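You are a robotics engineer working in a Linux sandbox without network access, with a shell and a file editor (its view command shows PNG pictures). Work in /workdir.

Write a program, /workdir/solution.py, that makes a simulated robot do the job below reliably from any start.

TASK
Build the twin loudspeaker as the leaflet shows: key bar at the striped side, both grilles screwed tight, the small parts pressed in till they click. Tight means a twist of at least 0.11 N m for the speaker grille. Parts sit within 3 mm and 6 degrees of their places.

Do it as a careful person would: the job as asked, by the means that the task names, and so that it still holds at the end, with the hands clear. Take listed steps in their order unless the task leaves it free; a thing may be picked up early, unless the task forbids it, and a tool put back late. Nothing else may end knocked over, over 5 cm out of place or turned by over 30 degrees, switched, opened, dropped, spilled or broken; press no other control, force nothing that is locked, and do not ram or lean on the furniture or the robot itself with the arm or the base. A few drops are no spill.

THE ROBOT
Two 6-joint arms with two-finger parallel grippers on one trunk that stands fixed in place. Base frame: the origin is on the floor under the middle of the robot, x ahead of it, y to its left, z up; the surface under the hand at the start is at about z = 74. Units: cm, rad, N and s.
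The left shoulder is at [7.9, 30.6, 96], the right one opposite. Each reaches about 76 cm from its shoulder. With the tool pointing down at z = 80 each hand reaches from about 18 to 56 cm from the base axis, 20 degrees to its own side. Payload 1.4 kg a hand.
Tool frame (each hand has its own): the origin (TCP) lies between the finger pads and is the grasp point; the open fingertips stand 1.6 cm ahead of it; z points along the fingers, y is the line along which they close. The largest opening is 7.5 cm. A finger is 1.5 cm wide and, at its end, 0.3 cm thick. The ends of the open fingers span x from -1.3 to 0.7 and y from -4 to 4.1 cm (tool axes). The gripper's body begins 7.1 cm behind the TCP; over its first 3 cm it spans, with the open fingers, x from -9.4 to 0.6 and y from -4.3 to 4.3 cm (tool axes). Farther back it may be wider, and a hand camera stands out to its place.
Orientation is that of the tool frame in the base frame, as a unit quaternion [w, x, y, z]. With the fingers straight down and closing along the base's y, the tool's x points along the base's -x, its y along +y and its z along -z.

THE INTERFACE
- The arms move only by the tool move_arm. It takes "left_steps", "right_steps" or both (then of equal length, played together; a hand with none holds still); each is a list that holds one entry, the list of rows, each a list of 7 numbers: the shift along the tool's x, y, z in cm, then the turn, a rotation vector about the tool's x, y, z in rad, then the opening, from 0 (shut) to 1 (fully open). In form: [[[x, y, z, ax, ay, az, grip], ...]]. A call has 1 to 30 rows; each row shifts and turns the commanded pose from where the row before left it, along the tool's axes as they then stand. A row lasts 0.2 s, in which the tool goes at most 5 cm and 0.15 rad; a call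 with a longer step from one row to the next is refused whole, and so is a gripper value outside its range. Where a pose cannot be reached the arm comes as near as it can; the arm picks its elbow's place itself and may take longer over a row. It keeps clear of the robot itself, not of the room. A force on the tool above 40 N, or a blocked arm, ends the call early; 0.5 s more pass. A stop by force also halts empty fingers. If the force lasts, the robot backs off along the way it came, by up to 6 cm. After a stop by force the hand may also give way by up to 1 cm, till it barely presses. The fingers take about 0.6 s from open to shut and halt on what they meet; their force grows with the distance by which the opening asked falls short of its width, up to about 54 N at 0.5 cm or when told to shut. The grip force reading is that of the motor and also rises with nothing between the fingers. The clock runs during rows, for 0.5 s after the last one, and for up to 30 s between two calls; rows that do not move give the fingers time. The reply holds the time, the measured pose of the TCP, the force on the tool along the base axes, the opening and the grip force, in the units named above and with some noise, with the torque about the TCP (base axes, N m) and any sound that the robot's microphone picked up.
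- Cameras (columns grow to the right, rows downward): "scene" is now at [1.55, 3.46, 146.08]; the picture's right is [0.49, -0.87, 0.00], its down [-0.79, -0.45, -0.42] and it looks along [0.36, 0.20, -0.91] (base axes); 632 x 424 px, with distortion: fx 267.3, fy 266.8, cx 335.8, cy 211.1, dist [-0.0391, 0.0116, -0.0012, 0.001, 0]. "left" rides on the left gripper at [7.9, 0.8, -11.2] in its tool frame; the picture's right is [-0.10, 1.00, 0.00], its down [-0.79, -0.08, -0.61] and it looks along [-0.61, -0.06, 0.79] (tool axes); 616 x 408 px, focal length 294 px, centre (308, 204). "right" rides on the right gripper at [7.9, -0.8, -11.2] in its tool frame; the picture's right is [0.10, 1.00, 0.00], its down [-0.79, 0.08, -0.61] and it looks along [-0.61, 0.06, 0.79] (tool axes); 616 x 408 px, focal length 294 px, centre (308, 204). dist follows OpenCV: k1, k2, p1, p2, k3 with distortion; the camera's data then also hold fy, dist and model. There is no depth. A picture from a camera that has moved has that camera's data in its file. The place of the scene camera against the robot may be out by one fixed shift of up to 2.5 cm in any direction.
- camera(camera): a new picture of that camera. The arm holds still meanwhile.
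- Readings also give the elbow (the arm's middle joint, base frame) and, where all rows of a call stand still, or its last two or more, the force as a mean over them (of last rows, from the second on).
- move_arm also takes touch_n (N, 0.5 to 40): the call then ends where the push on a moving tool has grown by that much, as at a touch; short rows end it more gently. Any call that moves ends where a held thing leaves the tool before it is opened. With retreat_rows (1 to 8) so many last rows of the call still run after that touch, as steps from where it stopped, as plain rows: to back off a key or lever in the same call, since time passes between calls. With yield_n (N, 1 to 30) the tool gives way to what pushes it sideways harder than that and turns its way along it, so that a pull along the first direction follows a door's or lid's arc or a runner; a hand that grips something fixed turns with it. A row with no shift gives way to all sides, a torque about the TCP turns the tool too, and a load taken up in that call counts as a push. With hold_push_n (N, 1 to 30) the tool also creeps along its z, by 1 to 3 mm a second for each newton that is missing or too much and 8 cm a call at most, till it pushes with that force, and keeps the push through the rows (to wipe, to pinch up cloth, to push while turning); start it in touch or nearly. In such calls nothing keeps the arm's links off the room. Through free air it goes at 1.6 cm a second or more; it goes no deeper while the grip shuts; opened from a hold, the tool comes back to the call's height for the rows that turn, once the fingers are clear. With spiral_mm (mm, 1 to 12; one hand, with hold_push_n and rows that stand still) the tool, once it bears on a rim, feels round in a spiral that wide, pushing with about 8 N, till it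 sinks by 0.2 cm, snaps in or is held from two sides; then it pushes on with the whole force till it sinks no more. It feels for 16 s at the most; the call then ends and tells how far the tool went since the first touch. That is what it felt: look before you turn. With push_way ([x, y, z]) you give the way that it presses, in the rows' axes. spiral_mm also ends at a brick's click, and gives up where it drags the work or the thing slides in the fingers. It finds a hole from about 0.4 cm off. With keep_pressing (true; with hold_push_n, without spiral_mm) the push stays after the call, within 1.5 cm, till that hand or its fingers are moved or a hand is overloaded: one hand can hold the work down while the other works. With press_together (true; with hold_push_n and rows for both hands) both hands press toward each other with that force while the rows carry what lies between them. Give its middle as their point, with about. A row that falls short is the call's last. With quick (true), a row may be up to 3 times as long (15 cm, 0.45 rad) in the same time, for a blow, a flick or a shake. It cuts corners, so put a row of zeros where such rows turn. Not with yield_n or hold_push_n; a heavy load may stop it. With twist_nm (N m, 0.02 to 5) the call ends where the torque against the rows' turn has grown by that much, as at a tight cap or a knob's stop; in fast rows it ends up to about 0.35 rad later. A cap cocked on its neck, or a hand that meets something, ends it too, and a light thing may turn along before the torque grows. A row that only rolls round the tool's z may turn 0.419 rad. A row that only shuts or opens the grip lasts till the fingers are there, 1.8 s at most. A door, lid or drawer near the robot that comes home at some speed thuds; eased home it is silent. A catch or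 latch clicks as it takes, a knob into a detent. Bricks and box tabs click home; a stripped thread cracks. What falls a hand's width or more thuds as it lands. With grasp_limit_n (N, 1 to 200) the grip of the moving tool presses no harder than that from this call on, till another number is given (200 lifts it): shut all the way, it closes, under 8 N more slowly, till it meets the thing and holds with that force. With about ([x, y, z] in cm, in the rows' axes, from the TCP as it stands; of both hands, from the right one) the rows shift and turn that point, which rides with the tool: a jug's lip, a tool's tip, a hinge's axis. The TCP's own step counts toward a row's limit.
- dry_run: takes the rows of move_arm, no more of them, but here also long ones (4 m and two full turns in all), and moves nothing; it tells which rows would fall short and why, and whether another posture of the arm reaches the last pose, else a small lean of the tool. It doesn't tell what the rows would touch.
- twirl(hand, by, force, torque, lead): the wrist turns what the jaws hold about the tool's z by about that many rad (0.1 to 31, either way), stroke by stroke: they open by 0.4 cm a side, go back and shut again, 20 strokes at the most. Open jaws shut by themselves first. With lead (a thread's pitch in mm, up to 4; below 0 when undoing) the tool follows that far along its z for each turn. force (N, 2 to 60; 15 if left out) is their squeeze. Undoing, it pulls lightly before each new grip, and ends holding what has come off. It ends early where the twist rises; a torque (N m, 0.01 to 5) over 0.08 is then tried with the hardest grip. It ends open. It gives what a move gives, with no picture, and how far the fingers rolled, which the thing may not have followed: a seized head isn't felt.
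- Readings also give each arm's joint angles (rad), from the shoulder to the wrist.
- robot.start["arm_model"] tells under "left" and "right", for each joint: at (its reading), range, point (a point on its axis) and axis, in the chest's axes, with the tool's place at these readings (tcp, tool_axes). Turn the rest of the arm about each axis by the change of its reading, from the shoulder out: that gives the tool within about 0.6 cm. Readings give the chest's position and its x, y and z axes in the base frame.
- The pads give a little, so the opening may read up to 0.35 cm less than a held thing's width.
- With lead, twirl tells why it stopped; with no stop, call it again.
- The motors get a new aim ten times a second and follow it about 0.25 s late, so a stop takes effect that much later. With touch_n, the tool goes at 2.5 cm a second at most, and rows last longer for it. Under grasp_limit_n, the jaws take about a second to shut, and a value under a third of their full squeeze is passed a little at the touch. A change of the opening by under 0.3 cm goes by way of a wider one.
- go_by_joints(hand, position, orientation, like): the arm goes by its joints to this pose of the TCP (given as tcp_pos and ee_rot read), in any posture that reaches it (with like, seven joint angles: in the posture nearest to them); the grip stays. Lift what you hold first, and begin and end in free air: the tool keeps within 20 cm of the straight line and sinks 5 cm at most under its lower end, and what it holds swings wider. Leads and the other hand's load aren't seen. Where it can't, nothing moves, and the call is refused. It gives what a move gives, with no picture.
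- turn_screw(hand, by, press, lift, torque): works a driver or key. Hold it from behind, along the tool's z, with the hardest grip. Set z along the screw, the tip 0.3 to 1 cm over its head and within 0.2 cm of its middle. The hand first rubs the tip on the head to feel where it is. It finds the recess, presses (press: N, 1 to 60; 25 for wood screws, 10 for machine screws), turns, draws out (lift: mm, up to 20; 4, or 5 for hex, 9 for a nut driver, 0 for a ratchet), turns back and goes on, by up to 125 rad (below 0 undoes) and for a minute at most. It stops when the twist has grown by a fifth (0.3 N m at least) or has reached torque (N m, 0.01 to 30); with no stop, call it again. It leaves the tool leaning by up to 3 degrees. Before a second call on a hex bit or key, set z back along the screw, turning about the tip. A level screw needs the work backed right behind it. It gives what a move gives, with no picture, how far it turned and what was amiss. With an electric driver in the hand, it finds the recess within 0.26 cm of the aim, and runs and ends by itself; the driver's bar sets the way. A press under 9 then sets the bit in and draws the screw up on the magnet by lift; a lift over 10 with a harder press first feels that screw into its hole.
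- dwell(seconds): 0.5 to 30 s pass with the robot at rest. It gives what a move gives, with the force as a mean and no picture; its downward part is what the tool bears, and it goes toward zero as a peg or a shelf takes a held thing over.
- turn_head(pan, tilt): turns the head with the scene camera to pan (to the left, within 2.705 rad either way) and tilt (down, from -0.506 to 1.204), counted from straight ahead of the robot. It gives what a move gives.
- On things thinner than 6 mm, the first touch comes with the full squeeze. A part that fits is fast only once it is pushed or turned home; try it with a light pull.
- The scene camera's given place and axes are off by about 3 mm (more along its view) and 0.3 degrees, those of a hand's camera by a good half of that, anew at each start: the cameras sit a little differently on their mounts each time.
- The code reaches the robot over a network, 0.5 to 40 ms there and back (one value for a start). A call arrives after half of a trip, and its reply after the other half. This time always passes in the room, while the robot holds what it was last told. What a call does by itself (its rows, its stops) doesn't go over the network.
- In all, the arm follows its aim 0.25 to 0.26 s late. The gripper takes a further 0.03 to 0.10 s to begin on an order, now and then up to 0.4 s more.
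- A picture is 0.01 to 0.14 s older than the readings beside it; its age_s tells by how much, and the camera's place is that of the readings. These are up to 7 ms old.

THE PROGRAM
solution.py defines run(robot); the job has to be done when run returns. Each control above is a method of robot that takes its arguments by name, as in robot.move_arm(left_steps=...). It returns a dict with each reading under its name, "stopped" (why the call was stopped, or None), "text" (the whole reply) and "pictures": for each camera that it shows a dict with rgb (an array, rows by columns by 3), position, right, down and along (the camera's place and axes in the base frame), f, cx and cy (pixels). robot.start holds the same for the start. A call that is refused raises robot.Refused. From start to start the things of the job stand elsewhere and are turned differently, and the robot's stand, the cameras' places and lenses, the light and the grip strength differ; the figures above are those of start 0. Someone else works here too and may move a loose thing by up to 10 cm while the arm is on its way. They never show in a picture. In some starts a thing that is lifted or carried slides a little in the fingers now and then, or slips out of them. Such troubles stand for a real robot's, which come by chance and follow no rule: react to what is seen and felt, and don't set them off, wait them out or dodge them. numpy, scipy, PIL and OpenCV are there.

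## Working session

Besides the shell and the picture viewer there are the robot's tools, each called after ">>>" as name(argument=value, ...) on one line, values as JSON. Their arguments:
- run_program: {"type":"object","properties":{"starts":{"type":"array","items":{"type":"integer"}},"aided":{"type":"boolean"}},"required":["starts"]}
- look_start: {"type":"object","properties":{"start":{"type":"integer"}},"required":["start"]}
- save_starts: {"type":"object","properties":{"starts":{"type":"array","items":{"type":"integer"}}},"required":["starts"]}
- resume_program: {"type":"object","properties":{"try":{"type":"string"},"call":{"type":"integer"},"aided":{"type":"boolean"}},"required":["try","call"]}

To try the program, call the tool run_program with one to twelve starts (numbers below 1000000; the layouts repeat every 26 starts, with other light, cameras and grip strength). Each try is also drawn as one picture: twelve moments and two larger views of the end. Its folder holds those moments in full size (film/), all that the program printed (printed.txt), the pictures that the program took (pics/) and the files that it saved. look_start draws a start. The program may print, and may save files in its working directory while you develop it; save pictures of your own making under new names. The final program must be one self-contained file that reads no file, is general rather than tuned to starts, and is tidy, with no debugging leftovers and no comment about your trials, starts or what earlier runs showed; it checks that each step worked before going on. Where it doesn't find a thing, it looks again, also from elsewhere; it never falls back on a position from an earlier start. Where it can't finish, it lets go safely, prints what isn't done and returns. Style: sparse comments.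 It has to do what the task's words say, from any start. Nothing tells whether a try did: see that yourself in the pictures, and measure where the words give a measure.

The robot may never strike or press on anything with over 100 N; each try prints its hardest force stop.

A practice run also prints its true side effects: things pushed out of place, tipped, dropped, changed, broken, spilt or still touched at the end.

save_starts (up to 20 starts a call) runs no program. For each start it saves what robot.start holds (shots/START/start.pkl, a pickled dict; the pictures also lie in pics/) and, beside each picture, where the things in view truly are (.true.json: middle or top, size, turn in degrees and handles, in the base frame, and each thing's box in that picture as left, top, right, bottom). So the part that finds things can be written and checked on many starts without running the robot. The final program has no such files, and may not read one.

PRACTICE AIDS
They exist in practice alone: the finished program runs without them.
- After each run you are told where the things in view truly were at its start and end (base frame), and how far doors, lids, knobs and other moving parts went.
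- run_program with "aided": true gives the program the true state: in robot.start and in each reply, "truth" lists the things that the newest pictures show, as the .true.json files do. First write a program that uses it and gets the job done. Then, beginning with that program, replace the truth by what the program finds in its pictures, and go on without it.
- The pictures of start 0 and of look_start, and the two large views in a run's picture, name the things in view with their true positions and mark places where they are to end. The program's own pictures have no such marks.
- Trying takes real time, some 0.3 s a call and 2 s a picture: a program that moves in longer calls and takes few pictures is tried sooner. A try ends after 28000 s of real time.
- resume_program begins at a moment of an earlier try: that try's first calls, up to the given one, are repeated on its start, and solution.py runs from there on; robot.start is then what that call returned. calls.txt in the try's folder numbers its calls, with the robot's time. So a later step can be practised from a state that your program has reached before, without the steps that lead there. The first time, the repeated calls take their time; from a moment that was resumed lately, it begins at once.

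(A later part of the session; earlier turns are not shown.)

```bash
cd /workdir && wc -l src/* dev/* && cat mk.sh && cat src/a_geom.py src/b_track.py
```

```text
   151 src/a_geom.py
   339 src/b_track.py
    60 src/c_hand.py
   190 src/d_parts.py
    78 src/e_belief.py
   285 src/f_arm.py
   101 src/g_things.py
   173 src/h_find.py
   155 src/i_sight.py
   296 src/j_motion.py
   283 src/k_plan.py
   351 src/l_handle.py
   261 src/m_job.py
    80 dev/base0.py
    76 dev/dbg.py
    12 dev/t1.py
    11 dev/t2.py
     8 dev/t3.py
    37 dev/t4.py
    25 dev/t5.py
    62 dev/t_collect.py
    22 dev/t_servo.py
    17 dev/t_survey.py
  3073 total
#!/bin/bash
# concatenate src (+ an optional dev file that overrides run) into solution.py
cat src/*.py "$@" > solution.py; python -m py_compile solution.py
import numpy as np
import cv2
from scipy import ndimage
from scipy.optimize import least_squares, linear_sum_assignment
from scipy.spatial.transform import Rotation

PI = np.pi
SIDES = {"left": -1, "right": 1}
DOWN = np.diag([-1.0, 1.0, -1.0])
UP = np.array([0.0, 0.0, 1.0])
TABLE = 74.0


# ---------------------------------------------------------------- geometry

def rx(a):
    c, s = np.cos(a), np.sin(a)
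    return np.array([[1, 0, 0], [0, c, -s], [0, s, c]])


def ry(a):
    c, s = np.cos(a), np.sin(a)
    return np.array([[c, 0, s], [0, 1, 0], [-s, 0, c]])


def rz(a):
    c, s = np.cos(a), np.sin(a)
    return np.array([[c, -s, 0], [s, c, 0], [0, 0, 1]])


def rotm(v):
    return cv2.Rodrigues(np.asarray(v, float))[0]


def rotv(R):
    return Rotation.from_matrix(R).as_rotvec()


def wrap(a, period=2 * PI):
    return (a + period / 2) % period - period / 2


def norm(v, axis=-1):
    return np.linalg.norm(v, axis=axis)


def unit(v):
    v = np.asarray(v, float)
    return v / np.maximum(norm(v), 1e-9)[..., None]


def skew(v):
    return np.array([[0, -v[2], v[1]], [v[2], 0, -v[0]], [-v[1], v[0], 0]])


class Pose:
    def __init__(self, p=(0, 0, 0), R=None):
        self.p = np.array(p, float)
        self.R = np.eye(3) if R is None else np.array(R, float)

    def __matmul__(self, o):
        return Pose(self.p + self.R @ o.p, self.R @ o.R)

    def __call__(self, pts):
        return np.asarray(pts, float) @ self.R.T + self.p

    @property
    def inv(self):
        return Pose(-self.R.T @ self.p, self.R.T)

    @property
    def yaw(self):
        return np.arctan2(self.R[1, 0] - self.R[0, 1], self.R[0, 0] + self.R[1, 1])

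    @property
    def tilt(self):
        return np.arccos(np.clip(self.R[2, 2], -1, 1))

    def shifted(self, d):
        return Pose(self.p + d, self.R)

    def nudged(self, x):
        """Shift by x[:3] and turn by x[3:] about its own origin, both in the parent's axes."""
        return Pose(self.p + x[:3], rotm(x[3:]) @ self.R)

    def minus(self, o):
        return np.r_[self.p - o.p, rotv(self.R @ o.R.T)]


def flat(x, y, yaw=0.0, z=TABLE):
    return Pose([x, y, z], rz(yaw))


# ---------------------------------------------------------------- kinematics

Q_LO = np.array([-2.583, -1.536, 0.035, -1.536, 0.035, -2.059])
Q_HI = np.array([3.019, 2.059, 3.054, 1.536, 3.107, 2.059])
WRIST_TCP = np.array([4.4, 0.0, 16.63])
UPPER, FORE, BEND = 26.4, np.hypot(6, 24.5), np.arctan2(6, 24.5)


def shoulder(side):
    return np.array([6.0, -30.0 * SIDES[side], 96.0])


def chain(side, q):
    """Joint points, joint axes and the tool's pose."""
    s = SIDES[side]
    A = rz(s * q[0])
    p1 = shoulder(side)
    p2 = p1 + 2 * A[:, 0]
    p3 = p2 + UPPER * (A @ ry(q[1]))[:, 2]
    p4 = p3 + A @ ry(q[1] + q[2]) @ [-6, 0, 24.5]
    B = A @ ry(q[1] + q[2] + q[3])
    w = p4 + 7.4 * B[:, 2]
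    R = B @ rx(s * (q[4] - PI / 2)) @ rz(s * q[5])
    axes = [s * UP, A[:, 1], A[:, 1], A[:, 1], s * B[:, 0], s * R[:, 2]]
    return np.array([p1, p2, p3, p4, w, w]), np.array(axes), Pose(w + R @ WRIST_TCP, R)


def fk(side, q):
    return chain(side, q)[2]


def jacobian(side, q):
    pts, axes, tool = chain(side, q)
    return np.vstack([np.cross(axes, tool.p - pts).T, axes.T])


def ik(side, pose):
    s = SIDES[side]
    w = pose.p - pose.R @ WRIST_TCP - shoulder(side)
    a = np.arctan2(w[1], w[0])
    M = rz(-a) @ pose.R
    pitch = np.arctan2(M[0, 2], M[2, 2]) % (2 * PI)
    r, z = np.hypot(w[0], w[1]) - 2 - 7.4 * np.sin(pitch), w[2] - 7.4 * np.cos(pitch)
    c = (r * r + z * z - UPPER ** 2 - FORE ** 2) / (2 * UPPER * FORE)
    if abs(c) > 1:
        return None
    e = np.arccos(c)
    q2 = np.arctan2(r, z) - np.arctan2(FORE * np.sin(e), UPPER + FORE * c)
    return np.array([s * a, q2, e + BEND, pitch - q2 - e - BEND,
                     PI / 2 + s * np.arcsin(np.clip(-M[1, 2], -1, 1)), s * np.arctan2(M[1, 0], M[1, 1])])


def cam_mount(side):
    s = SIDES[side]
    along = unit([-0.609, 0.06 * s, 0.791])
    right = np.array([0.0975 * s, 0.995, 0.0])
    right = unit(right - along * (along @ right))
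    return Pose([7.92, -0.75 * s, -11.22], np.c_[right, np.cross(along, right), along])


# ---------------------------------------------------------------- shapes and edge tracking

ANY, LIGHT, DARK, TEAL, RED, BLUE, GREEN, YELLOW, GREY, ORANGE = range(10)
CUES = unit([(0, 0, 0), (1, 1, 1), (-1, -1, -1), (-1, 0.35, 0.65), (1, -0.6, -0.4), (-0.7, -0.3, 1),
             (-0.8, 1, -0.2), (0.6, 0.4, -1), (1, -0.5, -0.5), (0.7, -0.1, -0.7)])


def circle(x, y, r, z, n=16):
    a = np.arange(n) * 2 * PI / n
    return np.c_[x + r * np.cos(a), y + r * np.sin(a), np.full(n, z)]


class Shape:
    """Solids that hide things and sampled edges, in a part's own frame.

    Seen from above, an edge has the part's material on its left. Its cues tell how that side differs
    from the other: one for when both faces at the edge show, one for when it is an outline."""

    def __init__(self, gap=0.25):
        self.gap = gap
        self.boxes, self.drums, self.cones, self.lumps = [], [], [], []
        self.E = np.zeros((0, 11))
        self.pen(1).paint(None)

    def paint(self, colour):
        self.colour = colour
        return self

    def lump(self, P):
        if self.colour:
            self.lumps.append((np.array(P, float), self.colour))
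        return self

    def pen(self, weight, crease=ANY, outline=None, under=False, rounded=0.0):
        self.ink = [weight, crease, crease if outline is None else outline, -1 if under else 1, rounded]
        return self

    def add(self, P, T):
        self.E = np.r_[self.E, np.c_[P, T, np.tile(self.ink, (len(P), 1))]]
        return self

    def line(self, a, b, trim=0.06):
        a, b = np.array(a, float), np.array(b, float)
        d, t = norm(b - a) - 2 * trim, unit(b - a)
        n = max(1, int(round(d / self.gap)))
        return self.add(a + t * (trim + (np.arange(n)[:, None] + 0.5) * d / n), np.tile(t, (n, 1)))

    def rect(self, x, y, hx, hy, z, trim=0.06, hole=False):
        xy = [(x - hx, y - hy), (x + hx, y - hy), (x + hx, y + hy), (x - hx, y + hy)][::-1 if hole else 1]
        for a, b in zip(xy, xy[1:] + xy[:1]):
            self.line([*a, z], [*b, z], trim)
        return self

    def uprights(self, x, y, hx, hy, z0, z1):
        for a, b in ((1, 1), (1, -1), (-1, 1), (-1, -1)):
            self.line([x + a * hx, y + b * hy, z0], [x + a * hx, y + b * hy, z1])
        return self

    def ring(self, x, y, r, z, hole=False):
        n = max(12, int(round(2 * PI * r / self.gap)))
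        a = (np.arange(n) + 0.5) * 2 * PI / n
        return self.add(np.c_[x + r * np.cos(a), y + r * np.sin(a), np.full(n, z)],
                        np.c_[-np.sin(a), np.cos(a), np.zeros(n)] * (-1 if hole else 1))

    def flank(self, x, y, r0, z0, r1, z1):
        self.cones.append((x, y, r0, z0, r1, z1, self.ink))
        return self

    def box(self, x, y, hx, hy, z0, z1, holes=()):
        self.boxes.append((np.array([x - hx, y - hy, z0]), np.array([x + hx, y + hy, z1]), holes))
        return self.lump([(x + a, y + b, z) for a in (-hx, hx) for b in (-hy, hy) for z in (z0, z1)])

    def drum(self, x, y, r, z0, z1, bore=0.0):
        self.drums.append((x, y, r, z0, z1, bore))
        return self.lump(np.r_[circle(x, y, r, z0), circle(x, y, r, z1)])

    def turned(self, r, z0, z1, side, top=LIGHT, rounded=0.0):
        """A cylinder about the z axis with its edges."""
        self.drum(0, 0, r - 0.1 * rounded, z0, z1 - 0.3 * rounded)
        self.pen(1, top, top if side == ANY else side, rounded=rounded).ring(0, 0, r, z1)
        weight = 0.5 if side == ANY else 1
        return self.pen(weight, ANY, side, True).ring(0, 0, r, z0).pen(weight, side).flank(0, 0, r, z0, r, z1 - rounded)

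    def block(self, hx, hy, z0, z1, side, rounded=0.0):
        cut, trim = 0.3 * rounded, rounded + 0.06
        self.box(0, 0, hx - cut, hy - cut, z0 + cut, z1 - cut)
        self.pen(1, LIGHT, LIGHT if side == ANY else side, rounded=rounded).rect(0, 0, hx, hy, z1, trim)
        return self.pen(0.5 if side == ANY else 1, ANY, side, True, rounded).rect(0, 0, hx, hy, z0, trim)

    def distance(self, P):
        """How far each point is from the nearest solid; below zero inside it."""
        out = np.full(len(P), np.inf)
        for lo, hi, _ in self.boxes:
            d = np.maximum(lo - P, P - hi)
            out = np.minimum(out, norm(np.maximum(d, 0)) + np.minimum(d.max(1), 0))
        for x, y, r, z0, z1, bore in self.drums:
            s = np.hypot(P[:, 0] - x, P[:, 1] - y)
            a, b = np.maximum(s - r, bore - s if bore else -r), np.maximum(z0 - P[:, 2], P[:, 2] - z1)
            out = np.minimum(out, np.hypot(np.maximum(a, 0), np.maximum(b, 0)) + np.minimum(np.maximum(a, b), 0))
        return out

    def edges(self, eye):
        """Points, tangents, weights and cues of all samples, with the outlines of round bodies seen from eye."""
        rows = [self.E]
        for x, y, r0, z0, r1, z1, ink in self.cones:
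            d = np.hypot(eye[0] - x, eye[1] - y)
            c = (r0 * (z1 - z0) + (r1 - r0) * (eye[2] - z0)) / max(d * (z1 - z0), 1e-6)
            if abs(c) < 0.95:
                n = max(2, int(round(np.hypot(z1 - z0, r1 - r0) / self.gap)))
                u = ((np.arange(n) + 0.5) / n)[:, None]
                for s in (1, -1):
                    a = np.arctan2(eye[1] - y, eye[0] - x) + s * np.arccos(c)
                    lo = np.array([x + r0 * np.cos(a), y + r0 * np.sin(a), z0])
                    hi = np.array([x + r1 * np.cos(a), y + r1 * np.sin(a), z1])
                    rows.append(np.c_[lo + u * (hi - lo), np.tile([*(s * unit(hi - lo)), *ink], (n, 1))])
        E = np.concatenate(rows)
        P, T = E[:, :3], E[:, 3:6]
        above = np.where((eye[2] > P[:, 2]) | (T[:, 2] != 0), 1, -1)
        out = np.cross(T, UP)
        crease = ((out * (eye - P)).sum(1) > 0.3) & (above == E[:, 9])
        corner, graze = out + E[:, 9:10] * UP, unit(np.cross(T, eye - P))
        bulge = np.where(crease[:, None], corner * 0.707, graze * np.sign((graze * corner).sum(1))[:, None])
        return (P + E[:, 10:] * (bulge - corner), T * above[:, None], E[:, 6] * np.where(crease & (E[:, 10] > 0.06), 0.3, 1),
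                np.where(crease, E[:, 7], E[:, 8]).astype(int))

    def hides(self, P, eye, grow=-0.012):
        """Which of the points P lie behind a solid, seen from eye."""
        D = eye - P
        D = np.where(np.abs(D) < 1e-9, 1e-9, D)
        out = np.zeros(len(P), bool)

        def inside(t, x, y, r):
            return np.hypot(P[:, 0] + t * D[:, 0] - x, P[:, 1] + t * D[:, 1] - y) < r

        for lo, hi, holes in self.boxes:
            a, b = (lo - grow - P) / D, (hi + grow - P) / D
            t0, t1 = np.maximum(np.minimum(a, b).max(1), 0), np.minimum(np.maximum(a, b).min(1), 1)
            hit = t0 < t1
            for x, y, r in holes:
                hit &= ~(inside(t0, x, y, r - grow) & inside(t1, x, y, r - grow))
            out |= hit
        dd = D[:, 0] ** 2 + D[:, 1] ** 2
        for x, y, r, z0, z1, bore in self.drums:
            ox, oy = P[:, 0] - x, P[:, 1] - y
            mid = -(ox * D[:, 0] + oy * D[:, 1]) / dd
            half = np.sqrt(np.maximum(mid ** 2 - (ox ** 2 + oy ** 2 - (r + grow) ** 2) / dd, 0))
            a, b = (z0 - grow - P[:, 2]) / D[:, 2], (z1 + grow - P[:, 2]) / D[:, 2]
            t0 = np.maximum(np.maximum(mid - half, np.minimum(a, b)), 0)
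            t1 = np.minimum(np.minimum(mid + half, np.maximum(a, b)), 1)
            hit = t0 < t1
            if bore:
                hit &= ~(inside(t0, x, y, bore - grow) & inside(t1, x, y, bore - grow))
            out |= hit
        return out


class View:
    """A picture, its lens, and the camera's pose as far as it is known."""

    def __init__(self, pic):
        self.rgb = np.ascontiguousarray(pic["rgb"])
        self.h, self.w = self.rgb.shape[:2]
        self.f = np.array([pic["f"], pic.get("fy", pic["f"])], float)
        self.c = np.array([pic["cx"], pic["cy"]], float) - 0.5
        self.dist = np.array(pic["dist"], float) if "dist" in pic else None
        U, _, V = np.linalg.svd(np.c_[pic["right"], pic["down"], pic["along"]])
        self.told = Pose(pic["position"], U @ V)
        self.cam = self.told
        self.blind = np.zeros((self.h, self.w), bool)
        self.soft = cv2.GaussianBlur(self.rgb.astype(np.float32), (0, 0), 0.6)
        self.tone = 110 * np.log(1 + self.soft / 40)
        self.slope = self.owner = self.errors = self.colours = None

    def lens(self, Q):
        x = Q[..., :2] / np.maximum(Q[..., 2:], 0.5)
        if self.dist is not None:
            k1, k2, p1, p2, k3 = self.dist
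            r = np.minimum((x ** 2).sum(-1), 3.0)
            a, b = x[..., 0], x[..., 1]
            g = 1 + r * (k1 + r * (k2 + r * k3))
            x = np.stack([a * g + 2 * p1 * a * b + p2 * (r + 2 * a * a),
                          b * g + p1 * (r + 2 * b * b) + 2 * p2 * a * b], -1)
        return x * self.f + self.c

    def project(self, P):
        return self.lens(self.cam.inv(P))

    def ray(self, uv):
        x = (np.asarray(uv, float) - self.c) / self.f
        one = np.ones(x.shape[:-1] + (1,))
        y = x
        for _ in range(0 if self.dist is None else 6):
            y = y + x - (self.lens(np.concatenate([y, one], -1)) - self.c) / self.f
        return np.concatenate([y, one], -1) @ self.cam.R.T

    def at_height(self, uv, z):
        d = self.ray(uv)
        return self.cam.p + d * ((z - self.cam.p[2]) / np.minimum(d[..., 2:], -1e-3))

    def clear(self, uv, border=3):
        u, v = uv[..., 0], uv[..., 1]
        ok = (u > border) & (u < self.w - 1 - border) & (v > border) & (v < self.h - 1 - border)
        return ok & ~self.blind[np.clip(np.rint(v), 0, self.h - 1).astype(int),
                                np.clip(np.rint(u), 0, self.w - 1).astype(int)]

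    def sample(self, uv, img=None):
        uv = np.asarray(uv, np.float32)
        flat_uv = uv.reshape(-1, 2)
        pad = np.zeros((-len(flat_uv) % 512, 2), np.float32)
        grid = np.r_[flat_uv, pad].reshape(-1, 512, 2)
        img = self.tone if img is None else img
        out = cv2.remap(img, grid, None, cv2.INTER_LINEAR, borderMode=cv2.BORDER_REPLICATE)
        return out.reshape(-1, *img.shape[2:])[:len(flat_uv)].reshape(*uv.shape[:-1], *img.shape[2:])

    def outline(self, shape, pose, others=()):
        """The visible edge samples of a shape: points, pixels, inward pixel normals, weights and cues."""
        eye = pose.inv(self.cam.p)
        P, T, W, C = shape.edges(eye)
        Q = self.cam.inv(pose(P))
        uv = self.lens(Q)
        k = np.flatnonzero(self.clear(uv) & (Q[:, 2] > 3))
        k = k[~shape.hides(P[k], eye)]
        for other, at, grow in others:
            k = k[~other.hides(at.inv(pose(P[k])), at.inv(self.cam.p), grow)]
        t = (self.project(pose(P[k] + 0.01 * T[k])) - uv[k]) * 100 * shape.gap
        return P[k], uv[k], unit(t)[:, ::-1] * [1, -1], W[k] * np.minimum(norm(t) / 3, 1), C[k]

    def snap(self, uv, n, cue, reach):
        """Offset to the likeliest edge near each sample, and its strength."""
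        s = np.arange(-reach - 1, reach + 1.25, 0.5)
        t = n[:, ::-1] * [1, -1]
        pts = uv[:, None, None] + s[None, :, None, None] * n[:, None, None] \
            + np.array([-1.0, 0, 1.0])[None, None, :, None] * t[:, None, None]
        prof = self.sample(pts, self.soft).mean(2)
        step = (prof[:, 2:] - prof[:, :-2]) / np.sqrt(3)
        gain = 110 / (40 + prof[:, 1:-1])

        def strength(step):
            return np.where(cue[:, None] == ANY, norm(step), (step * CUES[cue][:, None]).sum(2))

        g = strength(step * gain)
        ok = self.clear(pts[:, 1:-1, 1], 1)
        mid = g[:, 1:-1]
        peak = (mid >= g[:, :-2]) & (mid > g[:, 2:]) & (mid > 0) & ok[:, :-2] & ok[:, 2:]
        score = peak * mid / (np.abs(mid) + 8) * np.exp(-0.7 * (s[2:-2] / reach) ** 2)
        i, j = np.arange(len(uv)), score.argmax(1) + 1
        found, g = score.max(1) > 0, strength(step * gain[i, j][:, None])
        j = np.clip(j - 1 + np.argmax([g[i, j - 1], g[i, j], g[i, j + 1]], 0), 1, g.shape[1] - 2)
        a, b, c = g[i, j - 1], g[i, j], g[i, j + 1]
        return found * (s[j + 1] + np.clip(0.25 * (a - c) / np.minimum(a - 2 * b + c, -1e-6), -0.5, 0.5)), b * found

    def shift_scores(self, uv, n, w, cue, reach):
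        """How well the samples lie on edges, for every picture shift up to reach."""
        r = int(min(reach, 79))
        if self.slope is None:
            self.slope = [np.pad(cv2.Sobel(self.tone, cv2.CV_32F, i, 1 - i, scale=0.125 / 3 ** 0.5)
                                 * ~self.blind[..., None], ((80, 80), (80, 80), (0, 0))) for i in (1, 0)]
        px = np.rint(uv).astype(int) + 80
        lo, hi = px.min(0) - r, px.max(0) + r + 1
        gx, gy = (g[lo[1]:hi[1], lo[0]:hi[0]] for g in self.slope)
        way = np.rint(np.arctan2(n[:, 1], n[:, 0]) / (PI / 8)).astype(int) % np.where(cue == ANY, 8, 16)
        total = np.zeros((2 * r + 1, 2 * r + 1), np.float32)
        for c in set(cue):
            ax, ay = (gx, gy) if c == ANY else (g @ CUES[c].astype(np.float32) for g in (gx, gy))
            for k in set(way[cue == c]):
                co, si = float(np.cos(k * PI / 8)), float(np.sin(k * PI / 8))
                across, along = ax * co + ay * si, ay * co - ax * si
                g = (across ** 2 - along ** 2).sum(2) if c == ANY else across * np.abs(across) - along ** 2
                g = np.maximum(g, 0)
                g = cv2.GaussianBlur(g / (g + 6), (0, 0), 0.8)
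                pick = (cue == c) & (way == k)
                for (u, v), wk in zip(px[pick] - lo, w[pick]):
                    total += wk * g[v - r:v + r + 1, u - r:u + r + 1]
        return total / max(w.sum(), 1e-6)


class Fit:
    def __init__(self, pose, info, match, count):
        self.pose, self.info, self.match, self.count = pose, info, match, count

    def __repr__(self):
        return "match %.2f of %d" % (self.match, self.count)


def prior_info(sigma):
    return np.diag(1 / np.asarray(sigma, float) ** 2)


def track(view, shape, start, info, others=(), reaches=(5, 3, 2, 1.5, 1.5), mean=None):
    """Refine a shape's pose in a view; info is the prior's information about mean."""
    pose, mean = start, mean or start
    H, match, total = np.zeros((6, 6)), 0.0, 0.0
    for reach in reaches:
        P, uv, n, w, cue = view.outline(shape, pose, others)
        if len(P) < 6:
            return Fit(pose, np.zeros((6, 6)), 0.0, 0)
        d, g = view.snap(uv, n, cue, reach)
        goal = ((uv + d[:, None] * n) * n).sum(1)
        sure = g * g / (g * g + 25)
        X = pose(P)
        dn = np.stack([((view.project(X + e * 0.01) - uv) * n).sum(1) * 100 for e in np.eye(3)], 1)
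        J = np.c_[dn, np.cross(X - pose.p, dn)]
        scale = min(1.0, 60 / w.sum()) / 0.5 ** 2
        for width in (reach, 0.7 * reach, 0.5 * reach):
            r = goal - (view.project(pose(P)) * n).sum(1)
            k = scale * w * sure / (1 + (r / max(width, 0.6)) ** 2) ** 2
            H = J.T @ (J * k[:, None])
            pose = pose.nudged(np.linalg.solve(H + info, J.T @ (k * r) + info @ mean.minus(pose)))
        r = goal - (view.project(pose(P)) * n).sum(1)
        total = w.sum()
        match = (w * g * g / (g * g + 4) * np.exp(-(r / 0.9) ** 2)).sum() / total
    return Fit(pose, H, match, total)


def seek(view, shape, start, info, reach, others=(), turns=(0.0,), reaches=(5, 4, 3, 2, 1.5, 1.5), tries=3):
    """Like track, after a coarse search over picture shifts and turns about the vertical."""
    found = []
    for a in turns:
        pose = start.nudged([0, 0, 0, 0, 0, a])
        P, uv, n, w, cue = view.outline(shape, pose, others)
        if len(P) < 6:
            continue
        k = slice(None, None, max(1, len(P) // 300))
        score = view.shift_scores(uv[k], n[k], w[k], cue[k], reach)
        peaks = np.argwhere(score == ndimage.maximum_filter(score, 5))
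        for v, u in peaks[np.argsort(-score[tuple(peaks.T)])[:tries]]:
            found.append((score[v, u], pose, pose(P).mean(0), np.array([u, v]) - len(score) // 2))
    best = Fit(start, np.zeros((6, 6)), 0.0, 0)
    for _, pose, mid, shift in sorted(found, key=lambda f: -f[0])[:tries]:
        at = view.project(mid)
        G = np.stack([(view.project(mid + e * 0.01) - at) * 100 for e in np.eye(3)], 1)
        J = np.c_[G, -G @ skew(mid - pose.p)]
        pose = pose.nudged(np.linalg.solve(J.T @ J + info, J.T @ shift))
        fit = track(view, shape, pose, info, others, reaches, start)
        if fit.match > best.match:
            best = fit
    return best
```

```bash
cd /workdir && cat src/c_hand.py src/d_parts.py
```

```text
# ---------------------------------------------------------------- the hand

OPEN = 7.5
TIP = 1.58


def finger_shape(width):
    """The outlines of both fingers as their own camera sees them."""
    S = Shape(0.14).pen(1, DARK)
    outer = [(0.593, 0.31, 1.4), (0.593, 0.782, -1.2), (0.593, 2.041, -4.2)]
    inner = [(-4.483, 0.189, -3), (-2.554, 0.088, -0.6), (-1.704, 0.046, 0.4), (-0.777, 0.013, 1.2)]
    for s in (1, -1):
        for line in (outer, inner, [(0.593, 0.24, 1.503), (0.593, 0.02, 1.503)]):
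            P = ((np.array(line) + [0, width / 2, 0]) * [1, s, 1])[::-s]
            for a, b in zip(P, P[1:]):
                S.line(a, b, 0.01)
    return S


def gripper_mask(view, mount, width):
    """The pixels of a hand camera that its own gripper covers."""
    mask = np.zeros((view.h, view.w), np.uint8)
    mask[284:] = 1
    tip = [(0.6, 0, 1.5), (0.6, 0.28, 1.5), (-0.4, 0, 1.55), (-0.4, 0.28, 1.55)]
    mid = [(0.6, 0.1, -1.2), (0.6, 0.78, -1.2), (-1.68, 0.05, 0.4), (-3.05, 0.12, -1.2)]
    root = [(0.6, 2.3, -4.8), (0.6, 2.65, -5.5), (0.6, 2.65, -7), (0.6, 0.3, -5.5), (-6.6, 0.3, -5.5)]
    for s in (1, -1):
        for part in (tip + mid, mid + root):
            pts = (np.array(part) + [0, width / 2, 0]) * [1, s, 1]
            cv2.fillConvexPoly(mask, cv2.convexHull(np.rint(view.lens(mount.inv(pts))).astype(np.int32)), 1)
    return cv2.dilate(mask, np.ones((3, 3), np.uint8)) > 0


def finger_surface():
    pts = []
    for i, z in enumerate(np.r_[np.arange(TIP, -3, -0.22), -3.3, -3.8, -4.3, -4.8, -5.4, -6]):
        back = np.interp(z, [-7, -5.5, 0.4, 1.2, TIP], [-7.2, -6.6, -1.7, -0.8, -0.45])
        thick = np.interp(z, [-5.5, -1.2, TIP], [2.6, 0.78, 0.28])
        xs = np.linspace(back, 0.6, 2 if i % 3 else int(min(2.5 + (0.6 - back) / 0.8, 6)))
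        pts += [(x, thick, z) for x in xs] + [(x, 0, z) for x in (back, 0.6)]
    return np.array(pts)


FINGER = finger_surface()


def finger_points(width):
    one = FINGER + [0, width / 2, 0]
    return np.r_[one, one * [1, -1, 1]]


def body_points(side):
    """Points of the gripper's body, wrist and camera, and how much room each needs around it."""
    body = [(x, y, -7.1) for x in (-9.4, -7, -4.5, -2, 0.7) for y in (-5.5, -3.3, -1.1, 1.1, 3.3, 5.5)]
    body += [(x, y, -10.2) for x in (-9.4, 0.7) for y in (-5.5, 0, 5.5)]
    wrist = [(-4.4, 0, z) for z in (-14, -18, -22, -26)]
    lens = cam_mount(side)([(x, y, z) for x in (-1.2, 1.2) for y in (-1.2, 1.2) for z in (-2.4, 0)])
    return np.r_[body, wrist, lens, [(2, 0, -13), (5, 0, -12.6)]], np.r_[[0.5] * 36, [5] * 4, [0.1] * 8, 1.2, 1.2]


# ---------------------------------------------------------------- the parts
# Each frame has its origin under the part's middle. The case's striped side faces -y.

POSTS = [(a * 9.9, b * 4.4) for a in (-1, 1) for b in (1, -1)]
COLLARS = [(-6.4, 1.2), (6.4, 1.2)]
KEYS = {"red": -5.0, "white": -2.2, "yellow": 0.6, "knob": 4.6}
SOCKET = (-2.2, 0.5)
DECK = 4.4


def case_shape():
    S = Shape().paint("teal").box(0, 0, 11.1, 5.6, 0, 0.4)
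    for s in (1, -1):
        S.box(0, s * 5.69, 11.3, 0.11, 0, 5).box(s * 11.19, 0, 0.11, 5.8, 0, 5)
    S.pen(1, LIGHT, TEAL).rect(0, 0, 11.28, 5.78, 5, 0.4)
    S.pen(0.7, LIGHT).rect(0, 0, 11.055, 5.555, 5, 0.3, hole=True)
    S.paint(None)
    for x, y in POSTS:
        S.box(x, y, 0.795, 0.795, 0.4, 4.41).pen(1, LIGHT).rect(x, y, 0.795, 0.795, 4.41, 0.25)
        S.pen(1.5, LIGHT).rect(x, y, 0.29, 0.29, 4.41, 0.05, hole=True)
    S.pen(0.7, LIGHT)
    for x, y, u, v, half in ((5, 3.8, 2.79, 1.47, 0.45), (-5, 3.8, 2.79, 1.47, 0.45), (-4.8, -1.4, 3.79, 2.13, 0.7)):
        for a in (1, -1):
            for b in (1, -1):
                for bar in ((x + a * u, y + b * (v - half + 0.09), 0.09, half),
                            (x + a * (u - half + 0.09), y + b * v, half, 0.09)):
                    S.box(*bar, 0.4, 1.31).rect(*bar, 1.31, 0.1)
    for a in (1, -1):
        S.ring(4.8 + a * 2.7, -1.4 + a * 1.7, 0.29, 0.85)
    return S


def baffle_shape(loose):
    S = Shape().paint("slate")
    holes = [(*c, 1.955) for c in COLLARS] + [(0, 3.3, 1.03), (0, -0.5, 1.03)] + [(*p, 0.32) for p in POSTS]
    S.box(0, 0, 10.94, 5.44, 0.02, 0.48, holes)
    if loose:
        S.pen(1, LIGHT, DARK).rect(0, 0, 10.94, 5.44, 0.48, 0.2).pen(1, DARK).rect(0, 0, 10.94, 5.44, 0.02, 0.2)
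    for x, y, r in holes:
        S.pen(1 if r > 1 else 2, LIGHT, DARK if loose else ANY).ring(x, y, r, 0.48, hole=True)
        if loose:
            S.pen(1, DARK).ring(x, y, r, 0.02, hole=True)
    S.pen(0.6, LIGHT)
    for x, y in COLLARS:
        S.drum(x, y, 2.495, 0.48, 0.92, 2.31).ring(x, y, 2.495, 0.92).ring(x, y, 2.31, 0.92, hole=True)
    S.box(0, -3.8, 6.6, 1.2, 0.48, 1.4).rect(0, -3.8, 6.6, 1.2, 1.4, 0.3)
    for name, x in KEYS.items():
        S.pen(2, LIGHT).ring(x, -3.8, 0.32, 1.4, hole=True)
        if name != "knob":
            S.pen(1.2, LIGHT).ring(x, -3.8, 0.72, 1.4, hole=True).ring(x, -3.8, 0.91, 1.4)
    return S


def pin_shape(paint, cue, r, z0, z1, bevel):
    """A round head on a stem with a ball end."""
    S = Shape(0.12).paint("dim").lump(np.r_[circle(0, 0, 0.25, 0), circle(0, 0, 0.25, z0)])
    S.paint("mirror" if paint == "silver" else paint).drum(0, 0, r - 0.015, z0, z1 - bevel)
    S.paint(paint).drum(0, 0, r - bevel, z1 - bevel, z1 - 0.5 * bevel)
    S.paint(None).drum(0, 0, 0.22, 0.2, z0).drum(0, 0, 0.14, 0.07, 0.2)
    if bevel > 0.1:
        S.pen(1, ANY, cue, rounded=1.55 * bevel).ring(0, 0, r, z1).pen(0.4).ring(0, 0, r - bevel, z1)
        S.pen(0.5, LIGHT, cue).ring(0, 0, r, z1 - bevel)
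    else:
        S.pen(1.5, ANY if paint == "silver" else LIGHT, cue).ring(0, 0, r - 0.3 * bevel, z1 - 0.3 * bevel)
    weight = 0.5 if paint == "silver" else 1
    S.pen(weight, ANY, cue, True, 0.03).ring(0, 0, r, z0).pen(weight, cue).flank(0, 0, r, z0, r, z1 - 0.13)
    return S.flank(0, 0, 0.25, 0.2, 0.25, z0).pen(2 * weight, ANY, cue, True, 0.24).ring(0, 0, 0.25, 0)


def tube_shape():
    S = Shape(0.16).paint("orange").drum(0, 0, 0.98, 0, 2.8).turned(1.35, 2.8, 3.4, ORANGE, rounded=0.12)
    S.pen(1, ORANGE).flank(0, 0, 0.98, 0.1, 0.98, 2.8).pen(1, ANY, ORANGE, True).ring(0, 0, 0.98, 0)
    return S.pen(1, LIGHT).ring(0, 0, 0.825, 3.4, hole=True)


def tweeter_shape():
    S = Shape(0.16).paint("steel").drum(0, 0, 0.98, 0, 1.11).turned(1.35, 1.11, 1.73, ANY, ANY, 0.13)
    S.pen(0.5).flank(0, 0, 0.98, 0.1, 0.98, 1.11).pen(0.5, under=True).ring(0, 0, 0.98, 0)
    S.paint("black").lump(np.r_[circle(0, 0, 0.78, 1.73), circle(0, 0, 0.45, 2.07), [(0, 0, 2.2)]])
    return S.paint(None).drum(0, 0, 0.6, 1.73, 1.98).pen(1.5, LIGHT).ring(0, 0, 0.79, 1.73, hole=True)


def driver_shape():
    S = Shape(0.22).paint("steel").drum(0, 0, 1.28, 0, 1.02).pen(0.5).flank(0, 0, 1.28, 0, 1.28, 1.02).ring(0, 0, 1.28, 0)
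    S.paint("black").lump(np.r_[circle(0, 0, 1.3, 1.02), circle(0, 0, 2.06, 2.31)]).turned(2.2, 2.31, 3, DARK)
    S.paint(None).drum(0, 0, 1.28, 1.02, 2.31).drum(0, 0, 1.65, 1.7, 2.31)
    return S.flank(0, 0, 1.3, 1.02, 2.06, 2.31).pen(1, ANY, DARK, True).ring(0, 0, 1.28, 1.02)


def grille_shape():
    return Shape().paint("cream").turned(2.95, 0, 1.0, ANY).drum(0, 0, 2.5, 1.0, 1.12)


def pad_shape():
    return Shape(0.2).paint("foam").block(2.5, 1.2, 0.05, 1.95, ANY, 0.05).pen(0.5).uprights(0, 0, 2.5, 1.2, 0.1, 1.9)


def battery_shape():
    S = Shape(0.22).paint("blue").block(3.5, 1.86, 0, 1.8, BLUE, 0.55)
    return S.paint("white").box(0, 0, 0.82, 1.22, 1.7, 1.8).pen(1, BLUE).rect(0, 0, 0.82, 1.22, 1.8, hole=True)


def radio_shape():
    S = Shape(0.12).paint("gold").box(0, 0, 0.15, 0.6, 0, 0.6).pen(0.5, ANY, YELLOW, True).rect(0, 0, 0.15, 0.6, 0.03)
    S.paint("red").box(0, 0, 0.92, 1.3, 0.6, 0.7)
    S.pen(1, ANY, RED, True).rect(0, 0, 0.92, 1.3, 0.62).pen(1, ANY, RED).rect(0, 0, 0.92, 1.3, 0.7)
    S.box(0, 0, 0.8, 1.12, 0.7, 1.35).pen(1, LIGHT, RED).rect(0, 0, 0.8, 1.12, 1.35)
    return S.paint("steel").box(0, 0, 0.61, 0.82, 1.35, 1.38).pen(1.5, RED).rect(0, 0, 0.61, 0.82, 1.38, hole=True)


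def amplifier_shape():
    S = Shape(0.18).paint("green").box(0, 0, 3.3, 2.3, 0, 0.16)
    S.pen(1, LIGHT, GREEN).rect(0, 0, 3.3, 2.3, 0.16, 0.15).pen(1, ANY, GREEN, True).rect(0, 0, 3.3, 2.3, 0, 0.15)
    S.paint("steel").box(0.5, 0, 1.11, 1.11, 0.16, 1.35).pen(0.6, GREY).rect(0.5, 0, 1.11, 1.11, 0.16)
    S.pen(0.6, LIGHT).rect(0.5, 0, 1.11, 1.11, 1.35)
    S.paint("black").box(*SOCKET, 0.44, 0.95, 0.16, 0.83).pen(1, LIGHT, GREY).rect(*SOCKET, 0.44, 0.95, 0.83)
    S.pen(1, DARK).rect(*SOCKET, 0.44, 0.95, 0.16).pen(1, LIGHT).rect(*SOCKET, 0.17, 0.63, 0.83, 0.02, hole=True)
    for s in (1, -1):
        S.pen(1.5, GREEN).ring(s * 2.7, s * 1.7, 0.21, 0.16, hole=True)
    for y in (-0.55, -1.52):
        S.drum(2.65, y, 0.36, 0.16, 1.3).pen(0.4, GREY).ring(2.65, y, 0.36, 1.3).flank(2.65, y, 0.36, 0.16, 0.36, 1.3)
    return S


def rack_shape():
    return Shape(0.3).paint("navy").block(10.05, 4.38, 0, 1.17, BLUE)


def leaflet_shape():
    S = Shape().paint("white").lump([(x, y, z) for y in (-21, 21) for x, z in ((0, 0), (15, 24.5), (18, 0))]).paint(None)
    for u in np.arange(12) / 12:
        S.box(9 + 7 * u, 0, 9 - 7 * u, 20.7, 25 * u, 25 * u + 2.1)
    return S


class Kind:
    """period is the turn about z that leaves the part as it was, 0 for a round one.
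    A grip is a point between the pads, the way they close (None for any), the width, and how far out on the fingers."""

    def __init__(self, shape, count, period, grips=(), mass=0.01):
        self.shape, self.count, self.period, self.grips, self.mass = shape, count, period, grips, mass
        self.hull = np.concatenate([P for P, _ in shape.lumps])
        self.size = np.ptp(self.hull, axis=0).max()
        bulk = [np.ptp(P, axis=0).prod() for P, _ in shape.lumps]
        self.centre = np.average([P.mean(0) for P, _ in shape.lumps], 0, bulk)
        self.radius = norm(self.hull - self.centre).max()
        self.skin = np.r_[self.hull, shape.E[::4, :3]] if self.size > 4.5 else self.hull
        self.paints = {colour for _, colour in shape.lumps}
        self.rests = [np.eye(3)]
        for turn, span in ((rx, 181), (ry, 181 if period else 0)):
            ways = [turn(a) for a in np.radians(np.arange(-2, span + 4, 2))]
            high = [((self.centre - self.hull) @ R[2]).max() for R in ways]
            self.rests += [ways[i] for i in range(8, len(ways) - 1) if high[i - 1] > high[i] <= high[i + 1]]

    def resting(self, x, y, R, floor=TABLE):
        """The pose with the centre over x, y and the lowest point on the floor."""
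        return Pose(np.r_[[x, y] - (R @ self.centre)[:2], floor - (self.hull @ R[2]).min() * (R[2, 2] < 0.9999)], R)


def kinds():
    def round_kind(shape, count, z, width, out):
        return Kind(shape, count, 0, [((0, 0, z), None, width, out)])

    walls = [((x, s * 5.67, 4.0), PI / 2, 0.25, 0.6) for s in (1, -1) for x in (0, -2, 2, -4, 4, -6, 6)]
    walls += [((s * 11.17, y, 3.7), 0, 0.25, 0.6) for s in (1, -1) for y in (0, -1.5, 1.5)]
    out = {
        "case": Kind(case_shape(), 1, 2 * PI, walls, 0.27),
        "rack": Kind(rack_shape(), 1, PI),
        "leaflet": Kind(leaflet_shape(), 1, 2 * PI),
        "baffle": Kind(baffle_shape(True), 1, 2 * PI, [((x, -3.8, 1.05), PI / 2, 2.4, 1.15) for x in (0, -1.5, 1.5, -3, 3)], 0.12),
        "pad": Kind(pad_shape(), 2, PI, [((0, 0, 1.5), 0, 5.0, 1.0), ((0, 0, 1.3), PI / 2, 2.4, 0.8)]),
        "battery": Kind(battery_shape(), 1, PI, [((0, 0, 1.0), PI / 2, 3.7, 0.9), ((0, 0, 1.0), 0, 7.0, 0.9)], 0.06),
        "amplifier": Kind(amplifier_shape(), 1, 2 * PI, [((0.5, 0, 0.9), way, 2.2, 1.1) for way in (PI / 2, 0)], 0.02),
        "radio": Kind(radio_shape(), 1, PI, [((0, 0, 1.15), PI / 2, 2.24, 1.33), ((0, 0, 1.15), 0, 1.6, 1.33)]),
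        "rivet": round_kind(pin_shape("cream", ANY, 0.695, 1.355, 1.98, 0.14), 4, 1.65, 1.4, 1.2),
        "driver": round_kind(driver_shape(), 2, 2.8, 4.4, 1.33),
        "grille": round_kind(grille_shape(), 2, 0.65, 5.9, 1.2),
        "tube": round_kind(tube_shape(), 1, 3.1, 2.7, 1.2),
        "tweeter": round_kind(tweeter_shape(), 1, 1.42, 2.7, 1.2),
        "knob": round_kind(pin_shape("silver", ANY, 1.06, 0.82, 2.15, 0.07), 1, 1.6, 2.1, 1.05),
    }
    for name, cue in (("yellow", YELLOW), ("white", ANY), ("red", RED)):
        out[name] = round_kind(pin_shape(name, cue, 0.69, 0.82, 1.55, 0.06), 1, 1.22, 1.4, 1.2)
    return out


KINDS = kinds()
SEATED_BAFFLE = baffle_shape(False)
```

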